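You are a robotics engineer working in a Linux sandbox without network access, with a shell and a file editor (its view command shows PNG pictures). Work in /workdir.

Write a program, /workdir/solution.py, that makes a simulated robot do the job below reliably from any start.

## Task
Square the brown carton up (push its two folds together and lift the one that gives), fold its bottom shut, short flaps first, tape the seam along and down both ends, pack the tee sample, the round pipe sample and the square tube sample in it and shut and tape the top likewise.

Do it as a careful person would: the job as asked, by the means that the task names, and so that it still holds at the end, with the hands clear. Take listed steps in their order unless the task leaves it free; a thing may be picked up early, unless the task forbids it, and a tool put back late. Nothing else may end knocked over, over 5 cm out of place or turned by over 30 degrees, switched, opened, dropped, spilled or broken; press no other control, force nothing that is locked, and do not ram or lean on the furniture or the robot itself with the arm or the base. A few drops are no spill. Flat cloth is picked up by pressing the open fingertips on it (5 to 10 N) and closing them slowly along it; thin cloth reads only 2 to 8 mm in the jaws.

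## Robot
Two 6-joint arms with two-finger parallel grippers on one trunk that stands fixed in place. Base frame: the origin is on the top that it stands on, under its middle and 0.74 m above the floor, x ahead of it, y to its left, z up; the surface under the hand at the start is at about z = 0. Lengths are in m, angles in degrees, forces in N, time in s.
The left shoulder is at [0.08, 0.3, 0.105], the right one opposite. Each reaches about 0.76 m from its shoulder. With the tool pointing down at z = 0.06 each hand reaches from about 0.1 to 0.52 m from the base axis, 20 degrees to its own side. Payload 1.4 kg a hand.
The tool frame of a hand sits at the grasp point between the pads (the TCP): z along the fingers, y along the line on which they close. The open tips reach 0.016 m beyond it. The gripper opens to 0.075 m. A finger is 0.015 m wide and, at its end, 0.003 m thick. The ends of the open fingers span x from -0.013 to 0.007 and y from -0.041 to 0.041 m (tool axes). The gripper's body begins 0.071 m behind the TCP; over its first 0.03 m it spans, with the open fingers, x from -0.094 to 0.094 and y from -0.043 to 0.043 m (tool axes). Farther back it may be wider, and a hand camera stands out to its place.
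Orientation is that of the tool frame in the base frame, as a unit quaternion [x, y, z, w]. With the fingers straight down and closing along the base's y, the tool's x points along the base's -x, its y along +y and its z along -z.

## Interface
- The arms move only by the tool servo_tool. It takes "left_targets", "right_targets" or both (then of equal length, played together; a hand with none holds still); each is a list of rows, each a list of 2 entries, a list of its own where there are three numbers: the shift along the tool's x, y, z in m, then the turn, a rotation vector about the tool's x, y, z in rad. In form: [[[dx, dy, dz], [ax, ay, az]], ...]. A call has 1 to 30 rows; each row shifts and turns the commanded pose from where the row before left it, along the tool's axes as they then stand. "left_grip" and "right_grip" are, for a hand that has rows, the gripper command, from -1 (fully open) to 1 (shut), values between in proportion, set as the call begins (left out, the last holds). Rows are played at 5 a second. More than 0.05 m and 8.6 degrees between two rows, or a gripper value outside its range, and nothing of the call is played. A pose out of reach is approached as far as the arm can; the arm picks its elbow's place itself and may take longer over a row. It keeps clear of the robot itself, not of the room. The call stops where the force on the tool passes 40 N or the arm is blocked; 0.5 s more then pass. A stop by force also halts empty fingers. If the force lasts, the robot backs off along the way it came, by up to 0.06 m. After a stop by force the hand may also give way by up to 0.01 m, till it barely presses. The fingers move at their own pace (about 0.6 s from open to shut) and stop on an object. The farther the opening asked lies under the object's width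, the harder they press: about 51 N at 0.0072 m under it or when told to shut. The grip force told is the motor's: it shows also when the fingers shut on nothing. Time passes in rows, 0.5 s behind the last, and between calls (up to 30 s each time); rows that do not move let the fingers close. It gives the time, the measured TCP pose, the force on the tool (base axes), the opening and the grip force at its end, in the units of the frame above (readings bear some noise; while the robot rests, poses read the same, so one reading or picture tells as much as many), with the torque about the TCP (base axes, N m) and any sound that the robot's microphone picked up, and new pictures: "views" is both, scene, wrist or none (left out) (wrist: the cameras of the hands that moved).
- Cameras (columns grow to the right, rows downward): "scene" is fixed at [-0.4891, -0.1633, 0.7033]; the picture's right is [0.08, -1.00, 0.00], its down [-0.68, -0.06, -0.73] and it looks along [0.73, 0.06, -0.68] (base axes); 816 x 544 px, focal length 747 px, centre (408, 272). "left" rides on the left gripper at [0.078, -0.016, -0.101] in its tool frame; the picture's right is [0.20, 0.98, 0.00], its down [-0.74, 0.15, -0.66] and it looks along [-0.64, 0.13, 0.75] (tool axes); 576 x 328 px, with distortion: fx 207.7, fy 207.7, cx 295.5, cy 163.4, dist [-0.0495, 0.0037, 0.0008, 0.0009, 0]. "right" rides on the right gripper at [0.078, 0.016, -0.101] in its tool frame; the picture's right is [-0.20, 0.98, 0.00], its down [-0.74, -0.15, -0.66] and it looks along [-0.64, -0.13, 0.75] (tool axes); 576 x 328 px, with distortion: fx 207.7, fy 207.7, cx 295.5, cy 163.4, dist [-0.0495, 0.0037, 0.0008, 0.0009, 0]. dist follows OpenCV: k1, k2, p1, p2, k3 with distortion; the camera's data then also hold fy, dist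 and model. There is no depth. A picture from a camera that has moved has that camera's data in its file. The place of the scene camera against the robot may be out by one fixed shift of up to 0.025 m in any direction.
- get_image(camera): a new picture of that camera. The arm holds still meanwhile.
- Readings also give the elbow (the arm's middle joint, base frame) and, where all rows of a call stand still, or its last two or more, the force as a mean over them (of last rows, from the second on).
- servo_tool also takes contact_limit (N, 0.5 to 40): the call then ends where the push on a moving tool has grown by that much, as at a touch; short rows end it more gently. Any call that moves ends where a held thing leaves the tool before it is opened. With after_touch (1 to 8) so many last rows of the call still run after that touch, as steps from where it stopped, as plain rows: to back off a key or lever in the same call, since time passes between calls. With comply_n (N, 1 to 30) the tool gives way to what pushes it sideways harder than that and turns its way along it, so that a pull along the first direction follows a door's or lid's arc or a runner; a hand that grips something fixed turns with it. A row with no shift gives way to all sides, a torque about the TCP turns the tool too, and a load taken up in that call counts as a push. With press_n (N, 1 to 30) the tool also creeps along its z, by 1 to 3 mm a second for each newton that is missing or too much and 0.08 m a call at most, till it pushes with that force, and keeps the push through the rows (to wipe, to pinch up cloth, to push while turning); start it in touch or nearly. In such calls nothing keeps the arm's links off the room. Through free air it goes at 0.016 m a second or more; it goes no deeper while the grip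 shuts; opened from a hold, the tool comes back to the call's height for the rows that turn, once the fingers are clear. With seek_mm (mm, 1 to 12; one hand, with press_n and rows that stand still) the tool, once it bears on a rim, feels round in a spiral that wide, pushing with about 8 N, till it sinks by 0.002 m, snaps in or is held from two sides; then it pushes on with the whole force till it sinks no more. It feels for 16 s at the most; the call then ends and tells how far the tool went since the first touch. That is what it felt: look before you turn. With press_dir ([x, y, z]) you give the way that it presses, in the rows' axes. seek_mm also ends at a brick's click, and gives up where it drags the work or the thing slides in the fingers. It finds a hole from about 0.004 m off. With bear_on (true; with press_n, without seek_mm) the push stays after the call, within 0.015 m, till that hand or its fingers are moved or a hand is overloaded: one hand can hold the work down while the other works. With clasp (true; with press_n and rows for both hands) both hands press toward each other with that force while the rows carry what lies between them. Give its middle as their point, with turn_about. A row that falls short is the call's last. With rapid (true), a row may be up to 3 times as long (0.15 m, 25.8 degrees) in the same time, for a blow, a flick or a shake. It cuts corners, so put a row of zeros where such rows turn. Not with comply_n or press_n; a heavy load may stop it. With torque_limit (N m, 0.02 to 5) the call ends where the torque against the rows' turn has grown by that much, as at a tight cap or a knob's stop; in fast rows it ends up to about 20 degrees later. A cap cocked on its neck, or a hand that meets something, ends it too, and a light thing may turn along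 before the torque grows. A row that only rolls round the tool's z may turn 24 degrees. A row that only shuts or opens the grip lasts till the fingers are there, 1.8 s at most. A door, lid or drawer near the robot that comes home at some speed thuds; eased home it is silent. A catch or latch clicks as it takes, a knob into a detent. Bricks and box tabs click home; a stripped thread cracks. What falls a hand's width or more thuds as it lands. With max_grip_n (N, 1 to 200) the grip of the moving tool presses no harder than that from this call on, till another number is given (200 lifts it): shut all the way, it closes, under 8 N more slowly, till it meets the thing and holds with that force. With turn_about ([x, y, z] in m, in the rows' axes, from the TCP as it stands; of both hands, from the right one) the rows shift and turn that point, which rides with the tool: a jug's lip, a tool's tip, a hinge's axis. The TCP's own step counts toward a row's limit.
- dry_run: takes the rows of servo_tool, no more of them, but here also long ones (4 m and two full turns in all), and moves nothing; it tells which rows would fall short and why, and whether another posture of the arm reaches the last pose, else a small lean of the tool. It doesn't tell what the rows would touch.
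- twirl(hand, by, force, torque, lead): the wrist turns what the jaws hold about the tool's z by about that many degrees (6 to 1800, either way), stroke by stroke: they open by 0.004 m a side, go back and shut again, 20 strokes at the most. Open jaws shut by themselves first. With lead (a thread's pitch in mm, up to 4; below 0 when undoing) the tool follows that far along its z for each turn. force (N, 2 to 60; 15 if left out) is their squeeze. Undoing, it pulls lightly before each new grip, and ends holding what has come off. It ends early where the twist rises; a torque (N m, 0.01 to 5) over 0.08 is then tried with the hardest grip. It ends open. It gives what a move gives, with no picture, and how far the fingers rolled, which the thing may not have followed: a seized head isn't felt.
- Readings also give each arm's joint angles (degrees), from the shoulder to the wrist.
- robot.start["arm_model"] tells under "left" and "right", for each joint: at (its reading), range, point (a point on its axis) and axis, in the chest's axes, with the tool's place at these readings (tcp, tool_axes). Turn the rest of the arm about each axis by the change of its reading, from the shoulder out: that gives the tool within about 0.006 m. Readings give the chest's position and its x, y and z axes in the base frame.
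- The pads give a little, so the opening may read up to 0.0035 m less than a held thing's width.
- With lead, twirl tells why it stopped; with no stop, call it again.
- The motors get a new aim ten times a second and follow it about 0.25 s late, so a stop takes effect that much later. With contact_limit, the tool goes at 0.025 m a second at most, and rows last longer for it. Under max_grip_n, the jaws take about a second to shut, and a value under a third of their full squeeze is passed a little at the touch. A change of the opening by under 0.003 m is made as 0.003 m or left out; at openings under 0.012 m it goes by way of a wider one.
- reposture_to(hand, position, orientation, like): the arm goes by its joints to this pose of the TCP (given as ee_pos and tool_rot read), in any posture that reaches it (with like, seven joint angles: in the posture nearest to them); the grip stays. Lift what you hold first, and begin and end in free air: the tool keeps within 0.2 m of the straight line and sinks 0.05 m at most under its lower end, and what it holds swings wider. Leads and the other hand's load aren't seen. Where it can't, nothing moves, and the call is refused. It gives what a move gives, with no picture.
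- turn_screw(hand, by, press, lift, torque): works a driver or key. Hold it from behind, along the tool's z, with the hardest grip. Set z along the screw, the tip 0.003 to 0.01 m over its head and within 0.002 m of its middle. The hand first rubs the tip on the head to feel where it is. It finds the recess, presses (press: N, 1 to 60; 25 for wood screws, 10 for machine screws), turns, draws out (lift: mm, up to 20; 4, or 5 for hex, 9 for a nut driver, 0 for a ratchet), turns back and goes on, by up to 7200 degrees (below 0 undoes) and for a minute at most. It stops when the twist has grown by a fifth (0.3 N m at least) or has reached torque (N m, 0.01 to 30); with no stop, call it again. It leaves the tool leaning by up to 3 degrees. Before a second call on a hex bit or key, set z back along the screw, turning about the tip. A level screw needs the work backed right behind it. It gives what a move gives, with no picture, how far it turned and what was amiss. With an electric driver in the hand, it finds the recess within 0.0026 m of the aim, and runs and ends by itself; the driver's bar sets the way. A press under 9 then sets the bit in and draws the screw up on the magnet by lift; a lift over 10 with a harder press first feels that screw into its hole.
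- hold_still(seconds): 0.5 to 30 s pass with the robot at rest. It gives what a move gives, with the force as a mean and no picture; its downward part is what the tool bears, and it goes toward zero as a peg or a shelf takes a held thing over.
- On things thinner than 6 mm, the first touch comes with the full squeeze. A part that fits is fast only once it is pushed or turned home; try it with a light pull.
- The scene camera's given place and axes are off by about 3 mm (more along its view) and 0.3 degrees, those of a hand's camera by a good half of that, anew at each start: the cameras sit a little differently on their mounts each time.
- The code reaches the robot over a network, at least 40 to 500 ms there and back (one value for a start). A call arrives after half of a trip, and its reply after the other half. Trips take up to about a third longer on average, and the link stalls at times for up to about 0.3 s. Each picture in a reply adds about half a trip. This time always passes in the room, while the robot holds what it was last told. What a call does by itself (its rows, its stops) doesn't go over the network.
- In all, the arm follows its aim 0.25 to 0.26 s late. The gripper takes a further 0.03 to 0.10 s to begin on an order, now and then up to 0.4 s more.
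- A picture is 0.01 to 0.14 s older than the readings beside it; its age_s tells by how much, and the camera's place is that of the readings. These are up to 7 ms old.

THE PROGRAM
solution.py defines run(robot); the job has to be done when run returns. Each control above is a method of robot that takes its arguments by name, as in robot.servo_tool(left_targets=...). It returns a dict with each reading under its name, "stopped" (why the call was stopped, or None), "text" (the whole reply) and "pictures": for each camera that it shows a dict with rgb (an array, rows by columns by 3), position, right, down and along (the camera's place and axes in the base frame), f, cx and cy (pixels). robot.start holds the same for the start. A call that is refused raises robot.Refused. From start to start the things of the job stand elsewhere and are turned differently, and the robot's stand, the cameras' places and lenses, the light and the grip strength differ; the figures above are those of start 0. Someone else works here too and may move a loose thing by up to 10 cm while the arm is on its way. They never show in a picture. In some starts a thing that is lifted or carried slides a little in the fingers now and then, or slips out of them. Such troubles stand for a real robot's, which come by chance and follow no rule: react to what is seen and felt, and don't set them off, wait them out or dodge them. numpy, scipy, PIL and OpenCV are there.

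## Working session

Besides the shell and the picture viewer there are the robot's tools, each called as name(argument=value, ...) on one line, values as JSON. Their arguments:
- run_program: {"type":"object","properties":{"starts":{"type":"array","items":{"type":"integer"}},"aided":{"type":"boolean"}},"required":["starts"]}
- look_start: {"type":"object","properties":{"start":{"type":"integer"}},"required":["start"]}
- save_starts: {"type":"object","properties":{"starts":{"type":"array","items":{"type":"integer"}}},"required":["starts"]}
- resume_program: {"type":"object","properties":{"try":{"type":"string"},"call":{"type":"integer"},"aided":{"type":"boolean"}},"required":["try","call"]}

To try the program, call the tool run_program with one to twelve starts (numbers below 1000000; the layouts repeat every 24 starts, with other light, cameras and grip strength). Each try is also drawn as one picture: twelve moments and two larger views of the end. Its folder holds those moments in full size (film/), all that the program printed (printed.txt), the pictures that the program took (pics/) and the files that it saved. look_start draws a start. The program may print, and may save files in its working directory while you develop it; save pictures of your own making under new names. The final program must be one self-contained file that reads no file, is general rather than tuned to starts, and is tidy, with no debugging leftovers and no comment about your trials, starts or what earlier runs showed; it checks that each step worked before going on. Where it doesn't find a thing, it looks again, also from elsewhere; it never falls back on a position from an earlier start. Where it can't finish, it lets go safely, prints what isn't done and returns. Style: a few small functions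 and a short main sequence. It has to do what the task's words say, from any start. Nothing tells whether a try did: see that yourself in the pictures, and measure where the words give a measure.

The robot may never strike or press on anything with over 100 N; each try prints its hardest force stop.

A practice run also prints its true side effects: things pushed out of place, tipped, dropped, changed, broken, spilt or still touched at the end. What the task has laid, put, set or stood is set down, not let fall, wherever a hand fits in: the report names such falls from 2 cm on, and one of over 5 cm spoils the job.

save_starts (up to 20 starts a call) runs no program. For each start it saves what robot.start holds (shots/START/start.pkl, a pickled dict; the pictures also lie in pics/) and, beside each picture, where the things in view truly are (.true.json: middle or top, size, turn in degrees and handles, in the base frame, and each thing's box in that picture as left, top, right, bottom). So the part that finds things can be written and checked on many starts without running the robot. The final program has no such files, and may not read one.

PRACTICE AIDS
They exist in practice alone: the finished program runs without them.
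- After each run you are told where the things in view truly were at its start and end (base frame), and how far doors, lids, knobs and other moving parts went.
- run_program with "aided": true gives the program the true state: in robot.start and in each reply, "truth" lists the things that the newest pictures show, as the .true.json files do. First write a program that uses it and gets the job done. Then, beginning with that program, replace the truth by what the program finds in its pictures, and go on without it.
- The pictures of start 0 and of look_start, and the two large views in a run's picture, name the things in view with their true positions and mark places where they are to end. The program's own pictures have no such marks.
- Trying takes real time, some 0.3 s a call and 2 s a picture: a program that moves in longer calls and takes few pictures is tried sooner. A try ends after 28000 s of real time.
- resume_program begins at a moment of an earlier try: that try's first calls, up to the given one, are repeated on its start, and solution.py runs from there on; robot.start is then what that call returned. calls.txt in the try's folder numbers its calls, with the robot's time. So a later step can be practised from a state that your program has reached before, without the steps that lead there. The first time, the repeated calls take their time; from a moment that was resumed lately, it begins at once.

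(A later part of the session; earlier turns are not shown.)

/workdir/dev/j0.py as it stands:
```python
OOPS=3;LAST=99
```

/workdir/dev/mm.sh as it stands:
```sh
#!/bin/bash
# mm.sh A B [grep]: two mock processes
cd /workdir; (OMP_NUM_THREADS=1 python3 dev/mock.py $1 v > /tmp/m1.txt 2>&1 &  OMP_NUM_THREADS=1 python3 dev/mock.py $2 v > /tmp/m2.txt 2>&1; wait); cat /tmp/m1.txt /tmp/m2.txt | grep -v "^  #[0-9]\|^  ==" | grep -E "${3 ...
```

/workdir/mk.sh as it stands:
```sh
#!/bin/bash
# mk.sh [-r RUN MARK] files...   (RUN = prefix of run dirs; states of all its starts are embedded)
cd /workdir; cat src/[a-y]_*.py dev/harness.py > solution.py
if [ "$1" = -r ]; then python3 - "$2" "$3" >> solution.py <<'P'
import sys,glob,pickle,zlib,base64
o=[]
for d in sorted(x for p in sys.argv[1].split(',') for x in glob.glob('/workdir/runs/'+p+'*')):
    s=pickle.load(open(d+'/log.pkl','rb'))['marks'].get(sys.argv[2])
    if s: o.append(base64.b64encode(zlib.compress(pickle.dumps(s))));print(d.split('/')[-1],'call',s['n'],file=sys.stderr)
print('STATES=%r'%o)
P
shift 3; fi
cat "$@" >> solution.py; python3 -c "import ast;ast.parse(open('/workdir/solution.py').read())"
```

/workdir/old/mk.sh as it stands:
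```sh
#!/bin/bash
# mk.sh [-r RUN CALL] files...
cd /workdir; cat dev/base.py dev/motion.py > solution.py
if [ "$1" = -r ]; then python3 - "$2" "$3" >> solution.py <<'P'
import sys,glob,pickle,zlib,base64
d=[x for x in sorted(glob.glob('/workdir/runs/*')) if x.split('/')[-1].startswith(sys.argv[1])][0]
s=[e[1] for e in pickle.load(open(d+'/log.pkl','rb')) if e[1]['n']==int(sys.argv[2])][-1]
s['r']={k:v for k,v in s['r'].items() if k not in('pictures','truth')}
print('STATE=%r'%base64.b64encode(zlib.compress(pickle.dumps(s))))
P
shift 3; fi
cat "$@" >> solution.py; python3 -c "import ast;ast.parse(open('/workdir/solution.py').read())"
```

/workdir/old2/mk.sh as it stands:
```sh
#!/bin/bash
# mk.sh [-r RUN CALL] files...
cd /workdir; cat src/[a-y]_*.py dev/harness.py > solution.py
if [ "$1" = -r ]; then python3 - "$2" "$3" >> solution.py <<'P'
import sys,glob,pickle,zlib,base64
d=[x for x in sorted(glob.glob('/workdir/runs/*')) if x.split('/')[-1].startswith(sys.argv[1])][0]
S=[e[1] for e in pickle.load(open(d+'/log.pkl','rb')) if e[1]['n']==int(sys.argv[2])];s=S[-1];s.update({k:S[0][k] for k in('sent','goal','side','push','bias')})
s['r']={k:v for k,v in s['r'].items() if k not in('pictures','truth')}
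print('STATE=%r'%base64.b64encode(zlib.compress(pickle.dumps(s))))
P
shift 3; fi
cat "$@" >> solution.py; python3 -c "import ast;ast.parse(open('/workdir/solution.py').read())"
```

```bash
cd /workdir && cat src/y_main.py src/c_bot.py
```

```text
# ---------------------------------------------------------------- the job

STEPS = (('finding the things', survey), ('making room', make_room), ('squaring the carton up', square_up),
         ('turning it bottom up', turn_bottom_up), ('folding its bottom', shut), ('taping its bottom', tape),
         ('turning it upright', turn_upright), ('packing the tee', lambda b: pack(b, Tee)),
         ('packing the pipe', lambda b: pack(b, Pipe)), ('packing the tube', lambda b: pack(b, Tube)),
         ('folding its top', shut), ('taping its top', tape), ('putting things back', tidy))


def unload(b):
    """Sets down what the right hand still holds."""
    if b.held:
        put(b, free_spot(b, b.held[0].x, (.1, .1, 45))[0])


def let_go(b):
    """Takes the force off, backs the hands away and sets down what the right one holds."""
    b.relax(L, R)
    if b.held and b.gap(R) < .002:
        release(b, .03)
    for h in BASE:
        with suppress(Trouble):
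            b.goal[h] = b.pose(h)
            if not (h == R and b.held) and b.now[h + '_gripper_force'] > 10 and b.gap(h) > .0005:
                b.grip(h, jaws(min(b.gap(h) + .02, .075)))
            b.move(h, eased(backed(b.goal[h], .025), h), .01)
    with suppress(Trouble):
        withdraw(b, L)
    with suppress(Trouble):
        unload(b)
        withdraw(b, R)


def review(b):
    """Finds the carton anew after a trouble, whatever has become of it."""
    c, guesses = b.carton, []
    if c.height == LYING and c.x[4:].max() < 45:
        guesses = [c.but(angle=a) for a in (2, 30, 55, 90)] + [c.but(FOLDING, 88, height=BOTTOM_UP)]
    elif c.height != UPRIGHT and c.x[4:].min() > 80:
        guesses = turned(c.but(FOLDING))
    b.carton, views = see(b, c, *guesses), b.look()
    for i in range(4) if b.carton.height else ():
        guesses = [b.carton.folded(i, a) for a in (3, 55) if a < b.carton.x[4 + i] - 25]
        b.carton = (guesses and find(b, [b.carton] + guesses, views, (.01, .01, 3)) or b.carton).but()
    if b.carton.x[4 + FAR] < 38:                         # the short flaps may not be far enough in
        b.carton.x[4:] = np.minimum(b.carton.x[4:], 75)


def attempt(b, step):
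    """Does a step, up to four times over; gives the last trouble if it never worked."""
    for again in range(4):
        try:
            if again and step is not survey:
                unload(b)
                review(b)
            return step(b)
        except Trouble as why:
            trouble = why
            b.oops(why)
            let_go(b)
    return trouble


def job(b):
    for i, (name, step) in enumerate(STEPS):
        if i < b.done: continue
        trouble = attempt(b, step)
        if trouble:
            print(f'Not done: {", ".join(name for name, _ in STEPS[i:])} ({trouble}).')
            return
        b.done = i + 1; b.mark(f's{i}')
        if i == b.last: return
    print('The carton is packed and taped.')


# ---------------------------------------------------------------- moving

NOTHING = np.zeros((0, 4))


def jaws(gap):
    return 1 - gap / .0375


class Bot:
    """Moves the two soft arms, allowing for their friction, their misreadings and the forces that they are to exert."""

    def __init__(self, robot):
        self.robot, self.now = robot, robot.start
        BASE.update(BUILT)
        self.fix, self.tints, ties = 0 * DOUBT, {}, np.diag(DOUBT)
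        for h in BASE:                                   # the misreadings cancel where the hands begin
            i = SLOT[h]
            ties[i + 6:i + 9, i:i + 6] = -jacobian(h, self.read_joints(h))[:3] * rad(DOUBT[i:i + 6])
        self.doubt = self.prior = ties @ ties.T
        self.sent = {h: self.reading(h) for h in BASE}   # as commanded
        self.goal = {h: self.pose(h) for h in BASE}      # as meant
        self.side = {h: np.zeros(6) for h in BASE}       # which way each joint went last
        self.bias = {h: np.zeros((2, 6)) for h in BASE}  # corrections to each joint's aim, and to its slack
        self.push = {h: [] for h in BASE}                # (force, its point in the tool frame)
        self.most = dict.fromkeys(BASE, 40.)             # the hardest push that an arm does not balk at
        self.borne = {h: [] for h in BASE}               # likewise, for the weight of what the hand holds
        self.load = dict.fromkeys(BASE, NOTHING)         # balls that fill what the hand holds
        self.solids = {}

    def call(self, control, **args):
        try:
            reply = getattr(self.robot, control)(**args)
        except self.robot.Refused as why:
            raise Trouble(f'refused: {why}')
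        if control not in ('get_image', 'dry_run'):
            self.now = reply
        return reply

    def reading(self, h):
        return T(self.now[h + '_ee_pos'], Rotation.from_quat(self.now[h + '_tool_rot']).as_matrix())

    def offsets(self, h):
        return self.fix[SLOT[h]:][:6]

    def read_joints(self, h):
        return ik(h, shift(self.reading(h), BASE[h] - BUILT[h]))[0]

    def joints(self, h):
        return self.read_joints(h) + self.offsets(h)

    def pose(self, h):
        return fk(h, self.joints(h))

    def gap(self, h):
        return self.now[h + '_finger_gap']

    def view(self, name, picture):
        view = View(name, picture, *((self.reading(name), self.read_joints(name)) if name in BASE else ()))
        view.pose = view.camera(self.fix)
        balls = [[(*p, r + .006) for p in np.linspace(a, b, 16)] for a, b, r in stand().values()]
        balls.append([(-.2, 0, .64, .09)])
        for h in BASE:
            P, r, _, _ = self.balls(h, self.joints(h))
            balls.append(np.c_[P, r + .012][np.r_[9:len(r) - 11, -9:0] if h == name else slice(None)])
        view.mask(np.vstack(balls), self.gap(name) if name in BASE else 0)
        known = self.tints.get(name, (.1, self.tints.get('scene', (0, 1))[1]))
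        self.tints[name] = max(known, view.white_balance(), key=lambda tint: tint[0])
        view.sort(self.tints[name][1])
        return view

    def look(self, *cameras):
        return [self.view(c, self.call('get_image', camera=c)['pictures'][c]) for c in cameras or SLOT]

    def align(self, views):
        for view in views:
            view.pose = view.camera(self.fix)

    def correct(self, fix, doubt):
        """Takes over a better guess at the misreadings."""
        for h in BASE:
            q = ik(h, self.goal[h])[0] + fix[SLOT[h]:][:6] - self.offsets(h)
            BASE[h] = BUILT[h] + fix[SLOT[h] + 6:][:3]
            self.goal[h] = fk(h, q)
        self.fix, self.doubt = fix, doubt + np.diag(DOUBT ** 2) * .001

    def leads(self, h, path):
        """Joint angles along the path, and how far beyond them to aim against friction and for the hand's push."""
        joints, margin = ik(h, [self.goal[h]] + path)
        if margin[1:].min() < -2:
            raise Blocked(f'the {h} hand cannot reach there')
        sides = [self.side[h]]
        for step in np.diff(joints, axis=0):
            sides.append(np.clip(sides[-1] + step / .2, -1, 1))
        self.side[h], q, (bias, more) = sides[-1], joints[1:], self.bias[h]
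        pushes = [(force / max(1, norm(force) / self.most[h]), at) for force, at in self.push[h]] + self.borne[h]
        return q, (slack(q) + more) * sides[1:] + bias + sum(lead(h, q, *push) for push in pushes)

    def rows(self, aims):
        """The arguments that take the hands through these poses."""
        return {h + '_targets': [[D[:3, 3].tolist(), rotvec(D[:3, :3]).tolist()]
                                 for D in inv([self.sent[h], *poses[:-1]]) @ poses] for h, poses in aims.items()}

    def aims(self, paths):
        """What to command for the paths, leading them by less where the robot would not allow it."""
        def led(share):
            return {h: shift(fk(h, np.clip(q + ahead * share - self.offsets(h), LO[h], HI[h])), BUILT[h] - BASE[h])
                    for h, (q, ahead) in plan.items()}

        plan = {h: self.leads(h, path) for h, path in paths.items()}
        roomy = min(self.own_room(h, q + ahead).min() for h, (q, ahead) in plan.items()) > .015
        for share in (1, .85, .7, .5, .3):
            some = {h: poses[::-1 - len(poses) // 30][::-1] for h, poses in led(share + .05).items()}
            if roomy or 'short by' not in self.call('dry_run', **self.rows(some))['text']:
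                return led(share)
        raise Blocked('the arms would meet the robot')

    def play(self, paths, grips=()):
        """Plays a list of poses for one hand or both."""
        n = max(map(len, paths.values()))
        aims = self.aims({h: list(p) + [p[-1]] * (n - len(p)) for h, p in paths.items()})
        poses = {h: [self.sent[h]] for h in paths}
        for i in range(n):
            k = max(len(line(poses[h][-1], aims[h][i], .048, 8.3)) for h in paths)
            for h, done in poses.items():
                done += [lerp(done[-1], aims[h][i], (j + 1) / k) for j in range(k)]
        self.goal.update({h: path[-1] for h, path in paths.items()})
        for i in range(1, len(poses[h]), 30):
            part = {h: poses[h][i:i + 30] for h in paths}
            reply = self.call('servo_tool', **self.rows(part), **{h + '_grip': g for h, g in dict(grips).items()})
            self.sent.update({h: part[h][-1] for h in paths})
            if reply['stopped'] or 'approached as far' in reply['text']:
                sagged = 'blocked' in reply['text'] and any(self.borne[h] and not self.push[h] for h in paths)
                for h in BASE if reply['stopped'] else paths:
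                    self.resume(h, reply)
                raise Trouble(reply['stopped']) if reply['stopped'] and not sagged else Short('a hand fell short')

    def resume(self, h, reply):
        """Starts afresh from where the hand was when a call ended early. A stop halts both hands."""
        self.now = reply
        self.relax(h)
        self.sent[h], self.goal[h] = self.reading(h), self.pose(h)
        self.call('reposture_to', hand=h, position=self.now[h + '_ee_pos'], orientation=self.now[h + '_tool_rot'])

    def move(self, h, goal, step=.03, wait=0, grip=None):
        self.play({h: line(self.goal[h], goal, step) + [goal] * wait}, {} if grip is None else {h: grip})

    def moves(self, goals, step=.03):
        self.play({h: line(self.goal[h], goal, step) for h, goal in goals.items()})

    def nudge(self, h, d, step=.03):
        self.move(h, shift(self.goal[h], d), step)

    def hold(self, rows=3):
        """Both hands stay, with whatever push they have been given."""
        self.play({h: [self.goal[h]] * rows for h in BASE})

    def grip(self, h, value):
        with suppress(Short):
            self.move(h, self.goal[h], wait=3, grip=value)

    def press(self, h, force, at=END):
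        self.push[h] = [(force, at)]
        self.move(h, self.goal[h], wait=2)

    def bear(self, h, force):
        """Builds the push up bit by bit. Where the arm balks at that, it is spared the full force from then on."""
        before = self.push[h][0][0]
        for push in np.linspace(before, force, int(norm(force - before) / 2) + 2)[1:]:
            self.push[h] = [(push, END)]
            try:
                self.move(h, self.goal[h], wait=1)
            except Trouble:
                self.most[h] = max(13, min(self.most[h], norm(push)) - 2)
                raise

    def lag(self, h):
        return ik(h, self.goal[h])[0] - self.joints(h)

    def settle(self, *hands):
        """Takes out what is left between the goals and the readings."""
        for _ in range(3):
            hands = [h for h in hands if (V(*dist(self.pose(h), self.goal[h])) > (.0012, 1)).any()]
            for h in hands:
                lag = self.lag(h) * (abs(self.lag(h)) > .12)
                self.bias[h] += .4 * lag * (np.ones(6), self.side[h])
                self.side[h] = np.where(lag, np.sign(lag), self.side[h])
            if hands:
                self.play({h: [self.goal[h]] for h in hands})

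    def follow(self, paths, within=.005, tries=4):
        """Plays the paths against some load, and pushes on till these hands have got to their ends."""
        rest = {h: [self.goal[h]] for h in BASE if self.push[h]}
        for _ in range(tries):
            self.play({**rest, **paths})
            for h in paths:
                self.bias[h][0] = np.clip(self.bias[h][0] + .7 * self.lag(h), -BIAS, BIAS)
            if all(dist(self.pose(h), self.goal[h])[0] < within for h in paths):
                return True
            paths = {h: [self.goal[h]] for h in paths}
        return False

    def relax(self, *hands):
        for h in hands:
            self.push[h], self.bias[h] = [], np.zeros((2, 6))

    def touch(self, h, goal, early=.008, far=.02):
        """Creeps to the goal and on until something holds the hand back; gives the pose there."""
        way = unit(goal[:3, 3] - self.goal[h][:3, 3])
        self.move(h, shift(goal, -way * early), .008)
        least = np.inf
        for _ in range(int((early + far) / .004) + 1):
            lag = (self.goal[h] - self.pose(h))[:3, 3] @ way
            least = min(least, lag)
            if lag - least > .005:
                break
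            self.nudge(h, way * .004, .002)
        return self.pose(h)

    def balls(self, h, q, gap=None):
        return arm_balls(h, q, np.vstack([hand_balls(h, self.gap(h) if gap is None else gap), self.load[h]]))

    def obstacles(self, skip=()):
        return [part for name, parts in self.solids.items() if name not in skip for part in parts]

    def apart(self, h, q, others, gap=None):
        """How far the arm stays from the other one at any of these poses of its hand."""
        P, r, _, _ = self.balls(h, q, gap)
        Q, t, _, _ = self.balls(OTHER[h], ik(OTHER[h], others)[0], gap)
        return (norm(P[..., None, None, :] - Q, axis=-1) - r[:, None, None] - t).min((-1, -2, -3)) - .015

    def own_room(self, h, q, gap=None, alone=False):
        """How far the arm stays from the robot itself, both truly and by the robot's own reckoning."""
        P, r, s, e = self.balls(h, q, gap)
        read = self.balls(h, q - self.offsets(h), gap)[0] + BUILT[h] - BASE[h]
        fixed = {**off_stand(P, r), 'read': np.minimum(*map(off_stand(read, r).get, ('foot', 'pole')))}
        own = np.minimum(fixed.pop(h), to_segment(P, s, e) - .039 - r)[..., :-11]
        gaps = [g.min(-1) for g in fixed.values()] + [own.min(-1) - .005]
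        return np.min(gaps if alone else gaps + [self.apart(h, q, [self.goal[OTHER[h]]], gap)], 0)

    def room(self, h, q, skip=(), gap=None, more=(), tips=0):
        """How much room the arm has all round; tips is added to that of the fingertips and under what they hold."""
        P, r, _, _ = self.balls(h, q, gap)
        r[:2] -= tips
        things = outside(P, r, self.obstacles(skip) + list(more))
        r[9:-11] -= 2 * tips
        return np.min([self.own_room(h, q, gap, 'arm' in skip), things, (P[..., 2] - r).min(-1) + .008], 0)

    def fit(self, h, poses, skip=(), gap=0, more=(), force=None):
        """How well the arm fits at all of these tool poses, also while it exerts the force: above 0 where it does."""
        q, margin = ik(h, np.stack(np.broadcast_arrays(*poses), -3))
        gaps = [(margin - 3) / 400, self.room(h, q, skip, gap, more, .03)]
        if force is not None:
            q = q + lead(h, q, force[..., None, :])
            gaps += [self.own_room(h, q, gap, True) + .01, (np.minimum(q - LO[h], HI[h] - q).min(-1) + 3) / 400]
        return np.min(gaps, 0).min(-1)

    def route(self, h, a, z, gap):
        """Joint angles to pass on a free way from a to z."""
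        ends = [(self.room(h, q, gap=gap), q[2], fk(h, q)[:3, 3]) for q in (a, z)]

        def free(u, v, need, bent=40):
            q = np.linspace(u, v, 30)
            M, _, _, _, c = chain(h, q)
            for room, elbow, p in ends:
                away = norm(M[..., :3, 3] - p, axis=-1)
                need, bent = np.minimum(need, room - .003 + .2 * away), np.minimum(bent, elbow - 2 + 50 * away)
            outward = ((c - BASE[h]) * rz(q[..., 0])[..., 0]).sum(-1)
            return ((self.room(h, q, gap=gap) > need) & (outward > .048) & (q[..., 2] > bent)).all(0)

        if free(a, z, .03):
            return [z]
        rng, weight = np.random.default_rng(0), V(1.5, 1.5, 1, .6, .5, .4)
        for need, spread in ((.035, .8), (.03, 1.3), (.022, 1), (.015, 1.5), (.008, 1), (.002, .6)):
            via = a + (z - a) * rng.choice([0, .3, .5, .7, 1], (1500, 1))
            via += (rng.normal(size=via.shape) * 22 + V(0, -12, -6, 0, 0, 0)) * spread * rng.uniform(.2, 1, (1500, 1))
            via = np.clip(via, LO[h] + 8, HI[h] - 8)
            via = via[self.room(h, via, gap=gap) > need][:250]
            first, last = via[free(via * 0 + a, via, need)], via[free(via, via * 0 + z, need)]
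            u, v = np.repeat(first, len(last), 0), np.tile(last, (len(first), 1))
            cost = sum(norm(d * weight, axis=-1) for d in (u - a, v - u, z - v))
            for batch in np.array_split(np.argsort(cost)[:600], 6) if len(cost) > 5 else ():
                good = batch[free(u[batch], v[batch], need)]
                if len(good):
                    return [u[good[0]], v[good[0]], z]
        raise Blocked(f'no free way for the {h} hand')

    def back_off(self, h):
        """Moves the hand a little in the way that gives it most room."""
        ways = grid(*[(-1, 0, 1)] * 3)
        poses = shift(self.goal[h], ways / norm(ways, axis=1).clip(1)[:, None] * V(.008, .016, .03)[:, None, None])
        q, margin = ik(h, poses)
        room = np.minimum(self.room(h, q), np.where(margin < min(3, margin[0, 13] - .5), -1, 1))
        self.move(h, poses[-1, (room.sum(0) + .002 * ways[:, 2]).argmax()], .012)

    def travel(self, h, goal, gap=None):
        """Goes to the goal by a way that keeps clear of everything known. Where it falls short, it sets out anew."""
        for _ in range(2):
            with suppress(Short):
                return self.set_out(h, goal, gap)
            if self.borne[h] and (V(*dist(self.goal[h], goal)) < (.025, 8)).all():      # there, but sagging
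                return
            with suppress(Short):
                self.back_off(h)
        self.set_out(h, goal, gap)

    def set_out(self, h, goal, gap):
        z, margin = ik(h, goal)
        if margin < 0:
            raise Blocked(f'the {h} hand cannot reach there')
        for _ in range(2):
            if self.room(h, ik(h, self.goal[h])[0]) < 0 and dist(self.goal[h], goal)[0] > .03:
                self.back_off(h)
        way = [ik(h, self.goal[h])[0]]
        way += self.route(h, way[0], z, gap)
        self.bias[h] *= 0
        pace = 1 / (1 + sum(norm(force) for force, _ in self.borne[h]) / 4)
        path = [M for u, v in zip(way, way[1:]) for M in joint_line(h, u, v, pace)] + [goal]
        if gap is None or abs(gap - self.gap(h)) < .003:
            return self.play({h: path})
        self.play({h: path[:3]})
        self.play({h: path[2:]}, {h: jaws(gap)})

    def peer(self, h, target, way, distance=.3, roll=0):
        """Brings the hand's camera to look at the target, about along the way."""
        k = .016 if h == R else -.016

        def pose(head, pitch, roll, d, aside):
            A = pointing(head, pitch, roll)
            ray = (A @ rx(aside)) @ unit((-.39, -k * 8, .91))
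            return T(target - ray * d[..., None] - A @ V(.078, k, -.101), A), ray

        def room(*x):
            M, ray = pose(*x)
            q = ik(h, M)[0]
            gaps = [self.fit(h, [M], gap=None), self.apart(h, q, [self.goal[OTHER[h]]]) - .03,
                    np.minimum(q[:, 2] - 35, 150 - q[:, 2]) / 400]
            return np.min(gaps, 0).clip(max=.04) + .07 * (ray @ unit(way) - 1)

        head = deg(np.arctan2(*(target - BASE[h])[1::-1]))
        x = choose(room, (head, 60, roll, distance, 0), (120, 70, 120, .08, 32), .04)
        self.travel(h, pose(*x)[0], None if len(self.load[h]) else 0)
```

```bash
cd /workdir && echo 'OOPS=6;LAST=99' > dev/j0.py && ./mk.sh dev/j0.py && time dev/mm.sh 9,13 14,19 "START|TROUBLE|ENOUGH|Not done|Error|File|packed|! reach|leaflet"
```

```text
START 9 105s: #leaflet left 0 (423,106,-46,165,21) 0.006; #leaflet left 0 (422,38,-34,164,21) 0.025; The carton is packed and taped.;
START 13 101s: The carton is packed and taped.;
START 14 110s: #leaflet left 0 (489,43,-52,122,15) 0.023; #leaflet left 0 (440,-40,-57,129,15) 0.021; The carton is packed and taped.;
START 19 110s: #leaflet left 0 (440,48,-46,157,19) 0.026; #leaflet left 0 (356,-46,-46,160,16) 0.02; The carton is packed and taped.;
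real	3m40.403s
user	6m41.590s
sys	0m19.235s
```

```bash
cd /workdir && cat src/i_tape.py src/e_survey.py dev/harness.py
```

```text
# ---------------------------------------------------------------- taping

ROLLER = T((.141, -.05, .029), rz(-5))      # on the gun
RIM = LONG + WALL + .0125                   # where the roller runs on an end wall


def seam(c):
    """The frame of the seam: x runs from the right end, where the tape starts, to the left one."""
    return c.pose @ T(Z * (c.height + HINGE[FAR] + WALL / 2), rz(180))


def gun_at(Q, x, z, slope):
    """The gun with its roller at x and z of the seam Q, and its handle leading and rising by slope."""
    return Q @ T((x, 0, z), ry(-slope) @ frame(Y, -X)) @ inv(ROLLER)


def check_hold(b):
    """Looks how the gun sits in the fingers."""
    load, b.load[R] = b.load[R], NOTHING
    views, b.load[R] = b.look(), load
    held = Held(b.pose(R), *b.held)
    share, x, _, _ = locate(b, held, views, held.x, .02)
    print('#hold', round(share, 2), I(x * V(1000, 1000, 1000, 1, 1, 1)))
    if share < .3 or b.gap(R) < .015:
        raise Trouble('the tape gun has slipped')
    b.held = b.gun, held.slipped(x)


def hold_seam(b):
    """The open left hand presses both long flaps flat, and leans against the gun that is to come."""
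    c = b.carton
    b.move(L, on_top(c, -.04, 0, .045, 0, 42), .01)
    for z, ahead, down, gap in ((.025, 0, 4, .06), (.01, .5, 10, .049), (0, 2, 14, .042)):
        b.push[L] = [(c.pose[:3, :3] @ V(ahead, 0, -down), END)]
        b.play({L: line(b.goal[L], on_top(c, -.04, 0, z, 0, 45), .004)}, {L: jaws(gap)})
    b.bear(L, c.pose[:3, :3] @ V(3, 0, -17 if c.height == UPRIGHT else -19))
    b.say('hold', L)
    b.carton = see(b, c.but(upper=np.full(4, 90)))


def hold_aside(b):
    """The left hand makes way for the gun, and holds the carton down by its far edge."""
    c = b.carton
    b.relax(L)
    b.move(L, on_top(c, -.04, 0, .03, 0, 45), .01)
    lane = box(c.pose, (-.25, -.029, 0), (.15, .029, 1))
    angles = choose(lambda *x: b.fit(L, [on_top(c, -.035, .06, z, *x) for z in (0, .03)], ('carton', 'arm'), 0, [lane]),
                    (-45, 42, -25), (20, 10, 45), .012)
    print('#aside', I(angles))
    b.move(L, on_top(c, -.035, .06, .03, *angles), grip=1)
    b.settle(L)
    b.move(L, on_top(c, -.035, .06, 0, *angles), .008)
    b.press(L, c.pose[:3, :3] @ V(-1.2, 0, -8))
    b.bear(L, c.pose[:3, :3] @ V(-2.5, 0, -16))
    b.say('side', L)


def stroke(b):
    """Rolls the tape up the right end, along the seam and down the left end, and tilts the gun to cut it."""
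    def roll(x, z, slope, ahead=0, down=0):
        b.push[R] = [(Q[:3, 0] * ahead - Z * down, roller)]
        b.play({R: line(b.goal[R], gun_at(Q @ T(steer), x, z, slope) @ inv(hold), .006, 3)})
        b.gunsay(Q, (x, z, slope, ahead, down), roller)
        x, y, z = xf(inv(Q) @ b.pose(R), roller)
        if abs(y) > .025 or (abs(x) < .1 and z < -.012):
            raise Trouble('the tape gun is off its way')
        steer[1] = np.clip(steer[1] - .6 * y, -.015, .015)
        return x, z

    Q, hold, steer = seam(b.carton) @ T(Y * -.004 * (b.carton.height == BOTTOM_UP)), b.held[1], np.zeros(3)
    roller = xf(hold, ROLLER[:3, 3])
    for ahead in (0, 2.5, 5, 5):
        roll(-RIM, -.06, 93, ahead)
    for z in (-.045, -.028):
        wall = roll(-RIM, z, 92, 5, -2)[0]
    for up in np.arange(-.016, .03, .004):
        x, z = roll(wall, up, 90, 4.5, -2)
        if x > wall + .012 and z > -.005:
            break
    z = roll(max(x + .004, -.105), z, 86, 2, 5)[1]
    z = roll(-.085, z, 80, 0, 9)[1]
    x, z = roll(-.06, z, 72, 0, 10)
    hold_aside(b)
    b.mark('aside')
    aim = -.06
    while x < .085 and aim < .13:
        aim += np.clip((.095 - x) / 2, .008, .028)
        x, z = roll(aim, z, 66 - 120 * aim, 0, 10)
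    for aim in np.arange(aim, .17, .005):
        if roll(aim, z, 54, 0, 5.5)[1] < z - .003:
            break
    z -= .0125
    roll(RIM + .003, z - .003, 42, 0, 1)
    for first in np.arange(.006, .03, .004):
        if roll(RIM, z - first, 38, -2, 1)[1] < z - .005:
            break
    for depth in (first, max(first, .024), .042, .06):
        roll(RIM, z - depth, 38, -5.8, 1)
    for slope in (46, 54, 60, 66, 72):
        roll(RIM, z - .06, slope, -4.5)
        if slope > 50 and 'snap' in b.now['text']:
            break
    roll(RIM + .025, z - .06, slope)
    roll(RIM + .025, .045, 66)
    b.relax(L, R)
    b.move(L, backed(b.goal[L], .022), .012)


def bare(b, views):
    """Where the tape belongs, from end to end: 1 where the views show none, 0 where they do, else not a number."""
    Q, leg = seam(b.carton), np.linspace(-.04, -.008, 4)
    P = np.vstack([V(-.114, 0, leg), V(np.linspace(-.1, .1, 17), 0, 0), V(.114, 0, leg[::-1])])
    normals = np.where(P[:, 2:] < 0, X * np.sign(P[:, :1]), Z) @ Q[:3, :3].T
    across = xf(Q, P + V(-.05, -.01, .01, .05)[:, None, None] * Y)
    votes = []
    for view in views:
        view.screens = []
        r, _, blue = view.logs(1)
        tint, rays = view.at(r - blue, view.pixels(across)), view.pose[:3, 3] - across[1]
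        clear = ~view.hidden(across) & (tint > .27) & ((rays * normals).sum(1) > .25 * norm(rays, axis=1))
        strip, card = (np.where(clear[k], tint[k], np.nan) for k in ([1, 2], [0, 3]))
        votes.append(np.fmax(*strip) - np.fmin(*card) - abs(np.nan_to_num(card[0] - card[1])))
    print('#tint', I(np.nan_to_num(np.fmax.reduce(votes), nan=-9.9) * 10))
    return np.heaviside(.14 - np.fmax.reduce(votes), 0)


def taped(b):
    """Whether the tape runs along the seam and down both ends."""
    b.carton = see(b, *[b.carton.but(upper=(94, a, 94, a)) for a in (90, 53)])
    Q, views = seam(b.carton), b.look()
    for h, x, way in ((L, .114, -X - Z * .7), (R, -.114, X - Z * .7), (L, .04, -Z), (R, -.04, -Z)):
        if np.isnan(bare(b, views)[slice(12, None) if h == L else slice(13)]).any():
            with suppress(Blocked):
                b.peer(h, xf(Q, (x, 0, -.02)), Q[:3, :3] @ way, .22)
                views += b.look(h, 'scene')
    parts = np.split(bare(b, views), (4, 21))
    return b.carton.x[4 + NEAR] > 80 and all((part == 1).sum() < min(2, (part == 0).sum()) for part in parts)


def tape(b):
    """Tapes the seam on top. After the second one the gun goes back where it was found."""
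    if b.carton.x[4 + NEAR] > 80 and taped(b):
        return
    slide(b, TAPING)
    pick(b, b.gun)
    rest = b.gun.home if b.carton.height == UPRIGHT else b.gun.x
    approach(b, b.carton, lambda: {R: gun_at(seam(b.carton), -.16, -.06, 93) @ inv(b.held[1]),
                                   L: on_top(b.carton, -.045, 0, .07, 0, 36)}, {L: .071})
    b.settle(L, R)
    check_hold(b)
    b.gunsay(seam(b.carton), (0,) * 5, xf(b.held[1], ROLLER[:3, 3]))
    b.move(R, gun_at(seam(b.carton), -.16, -.06, 93) @ inv(b.held[1]))
    hold_seam(b)
    b.settle(R)
    b.mark('held')
    stroke(b)
    with suppress(Blocked):
        withdraw(b, L)
    put(b, free_spot(b, rest, (.02, .02, 12))[0])
    b.mark('put')
    if not taped(b):
        raise Trouble('the tape does not cover the seam')


# ---------------------------------------------------------------- getting to know the bench

CELLS = grid(np.arange(-.2, 1, .005), np.arange(-1, .6, .005), [0]).reshape(-1, 240, 3)


class Job(Bot):
    """The robot together with what it knows of the things."""

    def __init__(self, robot):
        super().__init__(robot)
        self.leaflet, self.gun = Leaflet(.45, -.05, -60), Gun(.35, -.4, 0)
        self.carton, self.samples = Carton(.2, -.1, -70, 2, 0, 0, 0, 0), {}
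        self.first, self.held = self.joints(L), None     # held: a thing and its pose in the right hand
        self.bare = np.zeros(CELLS.shape[:2], bool)      # the cells that were seen as bare bench


def glance(b, h, target, slant=.6, distance=.3, roll=0):
    """A picture of the target, from above and from the arm's own side."""
    b.peer(h, target, unit((target - BASE[h]) * (1, 1, 0)) * slant - Z, distance, roll)
    return b.look(h)


def chart(b, views):
    """Notes where the bench is bare, and takes its far edge behind the leaflet for a wall."""
    b.align(views)
    blue = np.max([v.at(np.subtract(*v.logs(1)[::-2]), v.pixels(CELLS)) * ~v.hidden(CELLS) for v in views], 0)
    b.bare = blue > .19
    broad = cv2.morphologyEx(np.uint8(blue > .28), cv2.MORPH_OPEN, np.ones((9, 9))) > 0
    if broad.sum() > 400:
        normals = rz(b.leaflet.x[2] + np.arange(-25, 26))[:, :, 1]
        far = np.percentile(CELLS[broad] @ normals.T, 99.8, axis=0)
        i = np.argmin(far - normals @ b.leaflet.pose[:3, 3])
        P, r, _, _ = b.balls(L, b.joints(L))
        reached = np.r_[P @ normals[i] + r + .002, b.balls(L, b.first)[0] @ normals[i]].max()
        hull = ConvexHull(CELLS[broad, :2]).equations
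        b.bench = solid(T(), np.c_[hull[:, :2], 0 * hull[:, 2]], -hull[:, 2])
        b.solids['wall'] = [solid(T(), [-normals[i]], [-max(far[i] - .037, reached)])]


def covered(view, things):
    """The pixels in which these things stand."""
    image = np.zeros(view.colour.shape, np.uint8)
    for thing in things:
        for shape, M in zip(thing.shapes, thing.poses(thing.x)):
            corners = cv2.convexHull(np.int32(view.pixels(xf(M, shape.points))))
            cv2.polylines(cv2.fillConvexPoly(image, corners, 1), [corners], True, 1, 7)
    return image > 0


def small_things(b, views):
    """Places where something as large as a sample stands on the open bench and belongs to nothing known."""
    P = CELLS + Z * .018
    seen = np.array([~v.hidden(P) & ~v.at(covered(v, (b.leaflet, b.gun, b.carton)), v.pixels(P), True) for v in views])
    full = seen & [v.at(v.colour, v.pixels(P)) != BENCH for v in views]
    known = outside(CELLS[..., None, :] + Z * .002, .008, b.obstacles(['clutter', 'others', 'wall'])) < 0
    known |= np.min(list(off_stand(CELLS, .05).values()), 0) < 0
    known |= outside(CELLS[..., None, :], -.025, b.solids['wall']) < 0
    ring = np.float32(abs(norm(grid(*[np.arange(-14, 15)] * 2), axis=1) - 12.5) < 2).reshape(29, 29)
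    rough = cv2.filter2D(np.float32(~b.bare & ~known), -1, ring / ring.sum())
    score = cv2.blur(np.float32(full.sum(0) / (seen.sum(0) + .5) * ~known), (7, 7)) - 2 * rough
    score[known | (outside(CELLS[..., None, :], 0, [b.bench]) > -.03) | (norm(CELLS - BASE[R], axis=-1) > .9)] = 0
    score[cv2.blur(np.float32(b.bare), (9, 9)) > .97] = 0
    places = []
    while score.max() > .3 and len(places) < 10:
        places.append(CELLS.reshape(-1, 3)[score.argmax()])
        score[norm(CELLS - places[-1], axis=-1) < .065] = 0
    return places


def identify(b, p, views):
    """Each kind of sample fitted to the thing at p, in the three views that show it from nearest."""
    views = sorted(views, key=lambda view: norm(view.pose[:3, 3] - p) + view.hidden(p[None] + Z * .018)[0])[:3]
    kinds = [kind(*p[:2], 0) for kind in (Tee, Pipe, Tube)]
    for kind in kinds:
        kind.share, kind.x, _, _ = seek(b, kind, views, (.04, .04, 90), .006)
    return kinds


def match(fits):
    """The three samples that fit best, each at a place of its own."""
    choices = [trio for trio in product(*zip(*fits))
               if all(norm(s.x[:2] - t.x[:2]) > .035 for s, t in combinations(trio, 2))]
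    return max(choices, key=lambda trio: sum(sample.share for sample in trio), default=[])


def find_samples(b, views):
    """Looks closely at each small thing on the bench, till the three samples are known."""
    def sure(least):
        return sum(sample.share > least for sample in match(fits)) == 3

    tried, fits = [], []
    for spot in ((.6, -.25), (.45, -.55), (.65, -.45), (.35, -.15), (.25, -.6)):
        with suppress(Blocked):
            views = views + glance(b, R, V(*spot, 0), .5)
        chart(b, views)
        for p in small_things(b, views):
            if not sure(.62) and all(norm(p - q) > .03 for q in tried):
                tried.append(p)
                with suppress(Blocked):
                    views = views + glance(b, R, p + Z * .02, .5, .22)
                fits.append(identify(b, p, views))
        if sure(.55):
            break
    for sample in match(fits):
        if sample.share > .45:
            b.samples[sample.name] = sample
            note(b, sample)
    b.solids['others'] = [box(T(p), (-.03, -.03, 0), (.03, .03, .03)) for p in small_things(b, views)
                          if outside(p[None] + Z * .002, .05, b.obstacles(['clutter'])) > 0]


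def survey(b):
    """Finds the things, and from their pictures learns how far the robot's readings are off."""
    b.solids, b.samples, views = {}, {}, b.look('scene', R, L)
    if not find(b, [b.leaflet], views, (.3, .45, 90), .03, .2):
        raise Trouble('the leaflet is not to be seen')
    chart(b, views)
    b.solids.update(clutter=[solid(T(), [Z], [.06])], leaflet=Thing.solids(b.leaflet, b.leaflet.x))
    for h in BASE:
        b.travel(h, fk(h, np.r_[b.joints(h)[0], -22, 88, 75, 0, 0]))
    b.solids['clutter'] += [(N, d + .015) for N, d in b.leaflet.solids(b.leaflet.x)]
    views += glance(b, L, V(.2, 0, 0)) + glance(b, R, V(.3, -.25, 0), .2) + b.look('scene')
    find(b, [b.carton], views, (.3, .35, 90), .1)
    find(b, [b.leaflet], views, (.1, .1, 20), .03)
    middle = xf(b.carton.pose, X * .075)
    for slant, roll in ((.8, -70), (.5, 70)):
        views += glance(b, L, middle, slant, .3, roll) + glance(b, R, middle + X * .08, slant - .3, .3, roll)
    views += glance(b, R, V(.4, -.5, 0))
    b.correct(0 * DOUBT, b.prior)                        # the close views tell more than the far ones did
    if not find(b, [b.carton], views[6:], (.3, .35, 90), .04, .7):
        raise Trouble('the carton is not to be seen')
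    find(b, [b.carton], views[3:6], (.02, .02, 4), .03, .7)
    find(b, [b.gun], views, (.35, .4, 180))
    find(b, [b.leaflet], views[3:], (.1, .1, 20))
    find_samples(b, views)
    del b.solids['clutter']
    missing = {kind.name for kind in (Carton, Gun, Tee, Pipe, Tube)} - set(b.solids)
    if missing:
        raise Trouble('not found: ' + ', '.join(sorted(missing)))

# ---- development harness (not part of the final program)
import pickle,time,base64,zlib,traceback
np.set_printoptions(precision=4,suppress=True,linewidth=200)
def I(v): return '('+','.join(str(int(round(x))) for x in v)+')'
MM=V(1000,1000,1)
def pack_(o):
    if isinstance(o,Thing): return ('THING',type(o).__name__,{k:pack_(v) for k,v in o.__dict__.items() if k not in('shapes',)})
    if isinstance(o,dict): return {k:pack_(v) for k,v in o.items()}
    if isinstance(o,list): return [pack_(v) for v in o]
    if isinstance(o,tuple) and o and isinstance(o[0],Thing): return [pack_(v) for v in o]
    return o
def unpack(o):
    if isinstance(o,tuple) and len(o)==3 and isinstance(o[0],str) and o[0]=='THING': t=globals()[o[1]].__new__(globals()[o[1]]);t.__dict__.update(unpack(o[2]));return t
    if isinstance(o,dict): return {k:unpack(v) for k,v in o.items()}
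    if isinstance(o,list): return [unpack(v) for v in o]
    return o
class Dev(Job):
    done=0
    @property
    def last(s): return LAST
    def oops(s,e):
        print('TROUBLE',f'#{s.n}',e,[f'{f.name}:{f.lineno}' for f in traceback.extract_tb(e.__traceback__)][1:-1]);s._oops=getattr(s,'_oops',0)+1
        if s._oops>OOPS: raise KeyError('enough')
    def __init__(s,robot,state=None):
        Job.__init__(s,robot);s.n=0;s.truth={};s._log=[];s._views=[];s._marks={}
        if state and state['bias'][L].ndim==1: state['bias']={h:np.zeros((2,6)) for h in BASE}
        if state: state.pop('r',0);state.pop('seen',0);s.__dict__.update(unpack(state));BASE.update({h:BUILT[h]+s.fix[SLOT[h]+6:][:3] for h in BASE})
        if s.held: s.held=(s.samples.get(s.held[0].name,s.gun),s.held[1])
        s.note(s.now)
    def note(s,r):
        if 'truth' not in r and 'time' not in r: return
        s._seen={t['name']:t for t in r.get('truth',[]) or []};s.truth.update(s._seen)
    def snap(s):
        d=pack_({k:v for k,v in s.__dict__.items() if k not in('robot','now') and not k.startswith('_')})
        d['seen']=s._seen;d['r']={k:v for k,v in s.now.items() if k not in('pictures','truth','text')};return pickle.loads(pickle.dumps(d))
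    def mark(s,name): s._marks[name]=s.snap();print(f'== {name} @{s.n} t{s.now["time"]:.0f}',carton_state(s))
    def call(s,control,**a):
        if s.now['time']>TCAP: raise KeyError('enough time')
        r=Job.call(s,control,**a);s.n+=1;s.note(r)
        msg=[l for l in r.get('text','').split('\n') if 'out of reach' in l or 'stopped' in l or 'sound' in l or ('heard' in l and 'rip' not in l and 'snap' not in l)]
        if control=='dry_run' and ('short by' in r['text'] or not hasattr(s,'_dry')): s._dry=1;print('   dry',r['text'][:200].replace('\n',' '));msg=0
        if msg: print(f'   >>#{s.n}',[l[:40]+'..'+l[-110:] if len(l)>160 else l for l in msg])
        s._log.append(pickle.loads(pickle.dumps(dict(n=s.n,seen=s._seen,r={k:v for k,v in s.now.items() if k not in('pictures','truth','text')},goal=s.goal,fix=s.fix,push=s.push,sent=s.sent,side=s.side,bias=s.bias))));return r
    def view(s,name,picture):
        v=Job.view(s,name,picture);v.n=s.n
        if SAVE: s._views.append((s.n,name,dict(picture,rgb=cv2.imencode('.png',picture['rgb'])[1]),dict(s.snap(),bare=0,inland=0)))
        return v
    def play(s,paths,grips=(),**o):
        for h,p in paths.items():
            q,m=ik(h,p)
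            if m.min()<0: print('! reach',h,I(q[m.argmin()]),round(m.min(),1),int(m.argmin()),len(p))
            keep=s.load[h];s.load[h]=keep[:0];c=s.room(h,q,skip=[k for k in s.solids if k not in('leaflet','wall')]+['arm'],tips=.05).min();s.load[h]=keep
            if c<-.005: print(f'! room #{s.n}',h,round(c,3))
        Job.play(s,paths,grips)
    def force(s,h): return np.array(s.now.get(h+'_mean force',s.now[h+'_wrist_force']))
    def say(s,tag,*hs):
        print(f'#{s.n} {tag}',*[f'|{h[0]} p{I(s.pose(h)[:3,3]*1000)} e{I((s.pose(h)-s.goal[h])[:3,3]*1000)} a{I(deg(rotvec(s.pose(h)[:3,:3]@s.goal[h][:3,:3].T)))} F{I(s.force(h))} g{s.gap(h)*1000:.0f}' for h in hs],carton_state(s))
    def gunsay(s,Q,a,roller):
        o='';t=s._seen.get('red tape gun');M=cpose(s) if s._seen and 'MOCK' not in globals() else None
        if t and M is not None:
            n=M[:3,2]*np.sign(M[:3,2]@Q[:3,1]);c,h=[(V(*p)-M[:3,3])@n for p in(t['centre'],t['handles'][0])];o=f'Y{(c+1.57*(c-h))*1000:.0f} lean{deg((h-c)/.092):.0f} d{I(Q[:3,:3].T@(t["centre"]-xf(s.pose(R)@s.held[1],Z*.029))*1000)} C{I(xf(inv(Q),M[:3,3])[:2]*1000)}{wrap(yaw_of(M)-yaw_of(Q),180):.0f}'
        snd=[l for l in s.now.get('text','').split('\n') if l.startswith('heard')]
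        print(f'#{s.n}',I(V(*a)*(1000,1000,1,1,1)),'ro',I(xf(inv(Q)@s.pose(R),roller)*1000),'F',I(Q[:3,:3].T@s.force(R)),o,*[l[7:] for l in snd])
SAVE=True;LAST=99;OOPS=5;TCAP=3500
def part(b,n): return b._seen.get(('brown carton '+n).strip())
def W(b):
    for k in('left','right','back'):
        t=part(b,k+' wall')
        if t: return 180-t['now'] if k=='back' else t['now']
    return 90
def cpose(b):
    """true pose of the carton: origin mid of the walls, x to the right wall, y to the top, z to the back wall"""
    w=rad(W(b));s=V(np.cos(w),0,np.sin(w));n=V(s[2],0,-s[0])
    Q={'left wall':(V(-.11,0,0)-n*.002,n),'right wall':(V(.11,0,0)+n*.002,-n),'back wall':(s*.075+V(0,0,.002),V(0,0,-1)),'':(-s*.075-V(0,0,.002),V(0,0,1))};P={k:v[0] for k,v in Q.items()}
    for w,(p,n) in Q.items():
        w=w.split(' ')[0] or 'front'
        for e,k in(('top',1),('bottom',-1)):
            t=part(b,f'{w} {e} flap')
            if t: a=rad(t['now']);P[f'{w} {e} flap']=p+n*.0375*np.sin(a)+V(0,k*((.0465 if w in('left','right') else .0505)+.0375*np.cos(a)),0)
    K=[k for k in P if part(b,k)]
    if len(K)<3: return None
    A=np.array([P[k] for k in K],float);B=np.array([part(b,k)['centre'] for k in K])
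    r=Rotation.align_vectors(B-B.mean(0),A-A.mean(0))[0].as_matrix();return T(B.mean(0)-r@A.mean(0),r)
def carton_state(b):
    if 'MOCK' in globals() or not b._seen: return ''
    g=lambda n:(f"{part(b,n)['now']:.0f}" if part(b,n) else '?');o=f'W{W(b):.1f}'
    for e in('bottom','top'):
        f='/'.join(g(f'{w} {e} flap') for w in('left','right','front','back'))
        if f.strip('-0?/'): o+=' '+e[0].upper()+f
    M=cpose(b)
    if M is not None: o+=f" C{I(M[:3,3]*1000)}{I(Rotation.from_matrix(M[:3,:3]).as_euler('ZYX',degrees=True))}"
    return o
def true_x(b,t):
    if t.name=='carton':
        M=cpose(b)
        if M is None: return None
        w=W(b) if (M[2,2]>.7 or M[2,1]>.7) else 180-W(b)
        p=M[:3,3]-(0 if t.height else M[:3,0]*.075*np.cos(rad(w)));return V(*p[:2],yaw_of(M),w)
    k=[v for n,v in b._seen.items() if t.name in n and not t.name=='carton']
    return V(*k[0]['centre'][:2],k[0].get('yaw',0)) if k else None
_find=find
def find(b,ts,views,*a,**k):
    t0=time.time();ok=t=_find(b,ts,views,*a,**k)
    if not ok: print(f'#{b.n} NOT FOUND {ts[0].name} {len(views)}v');return ok
    x=true_x(b,t)
    if VERB: print(f'#{b.n} find {t.name} {len(views)}v {t.share:.2f} {I(t.x*np.r_[MM,[1]*(len(t.x)-3)]) if t.name=="carton" else I(t.x*MM)}',f'g{ts.index(t)}'*(len(ts)>1),'' if x is None else f'err {I((t.x[:2]-x[:2])*1000)}{I(wrap(t.x[2:len(x)]-x[2:],180))}')
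    return ok
VERB=True
def run(robot):
    st=None
    if 'STATES' in globals():
        S=[pickle.loads(zlib.decompress(base64.b64decode(x))) for x in STATES];st=min(S,key=lambda s:abs(s['r']['time']-robot.start['time'])+norm(np.subtract(s['r']['right_ee_pos'],robot.start['right_ee_pos'])))
    b=Dev(robot,st)
    try: job(b)
    except Trouble as e: print('TROUBLE',e,[f'{f.name}:{f.lineno}' for f in traceback.extract_tb(e.__traceback__)][1:-1])
    except Exception as e: print('ENOUGH' if 'enough' in str(e) else traceback.format_exc())
    b.mark('end');pickle.dump({'log':b._log,'views':b._views,'marks':b._marks},open('log.pkl','wb'));print('\n'+' '*2500)
_identify=identify
def identify(b,p,views):
    k=_identify(b,p,views);print('#ID',I(p*1000),*[f'{t.share:.2f}' for t in k],I(max(k,key=lambda t:t.share).x*MM));return k
```

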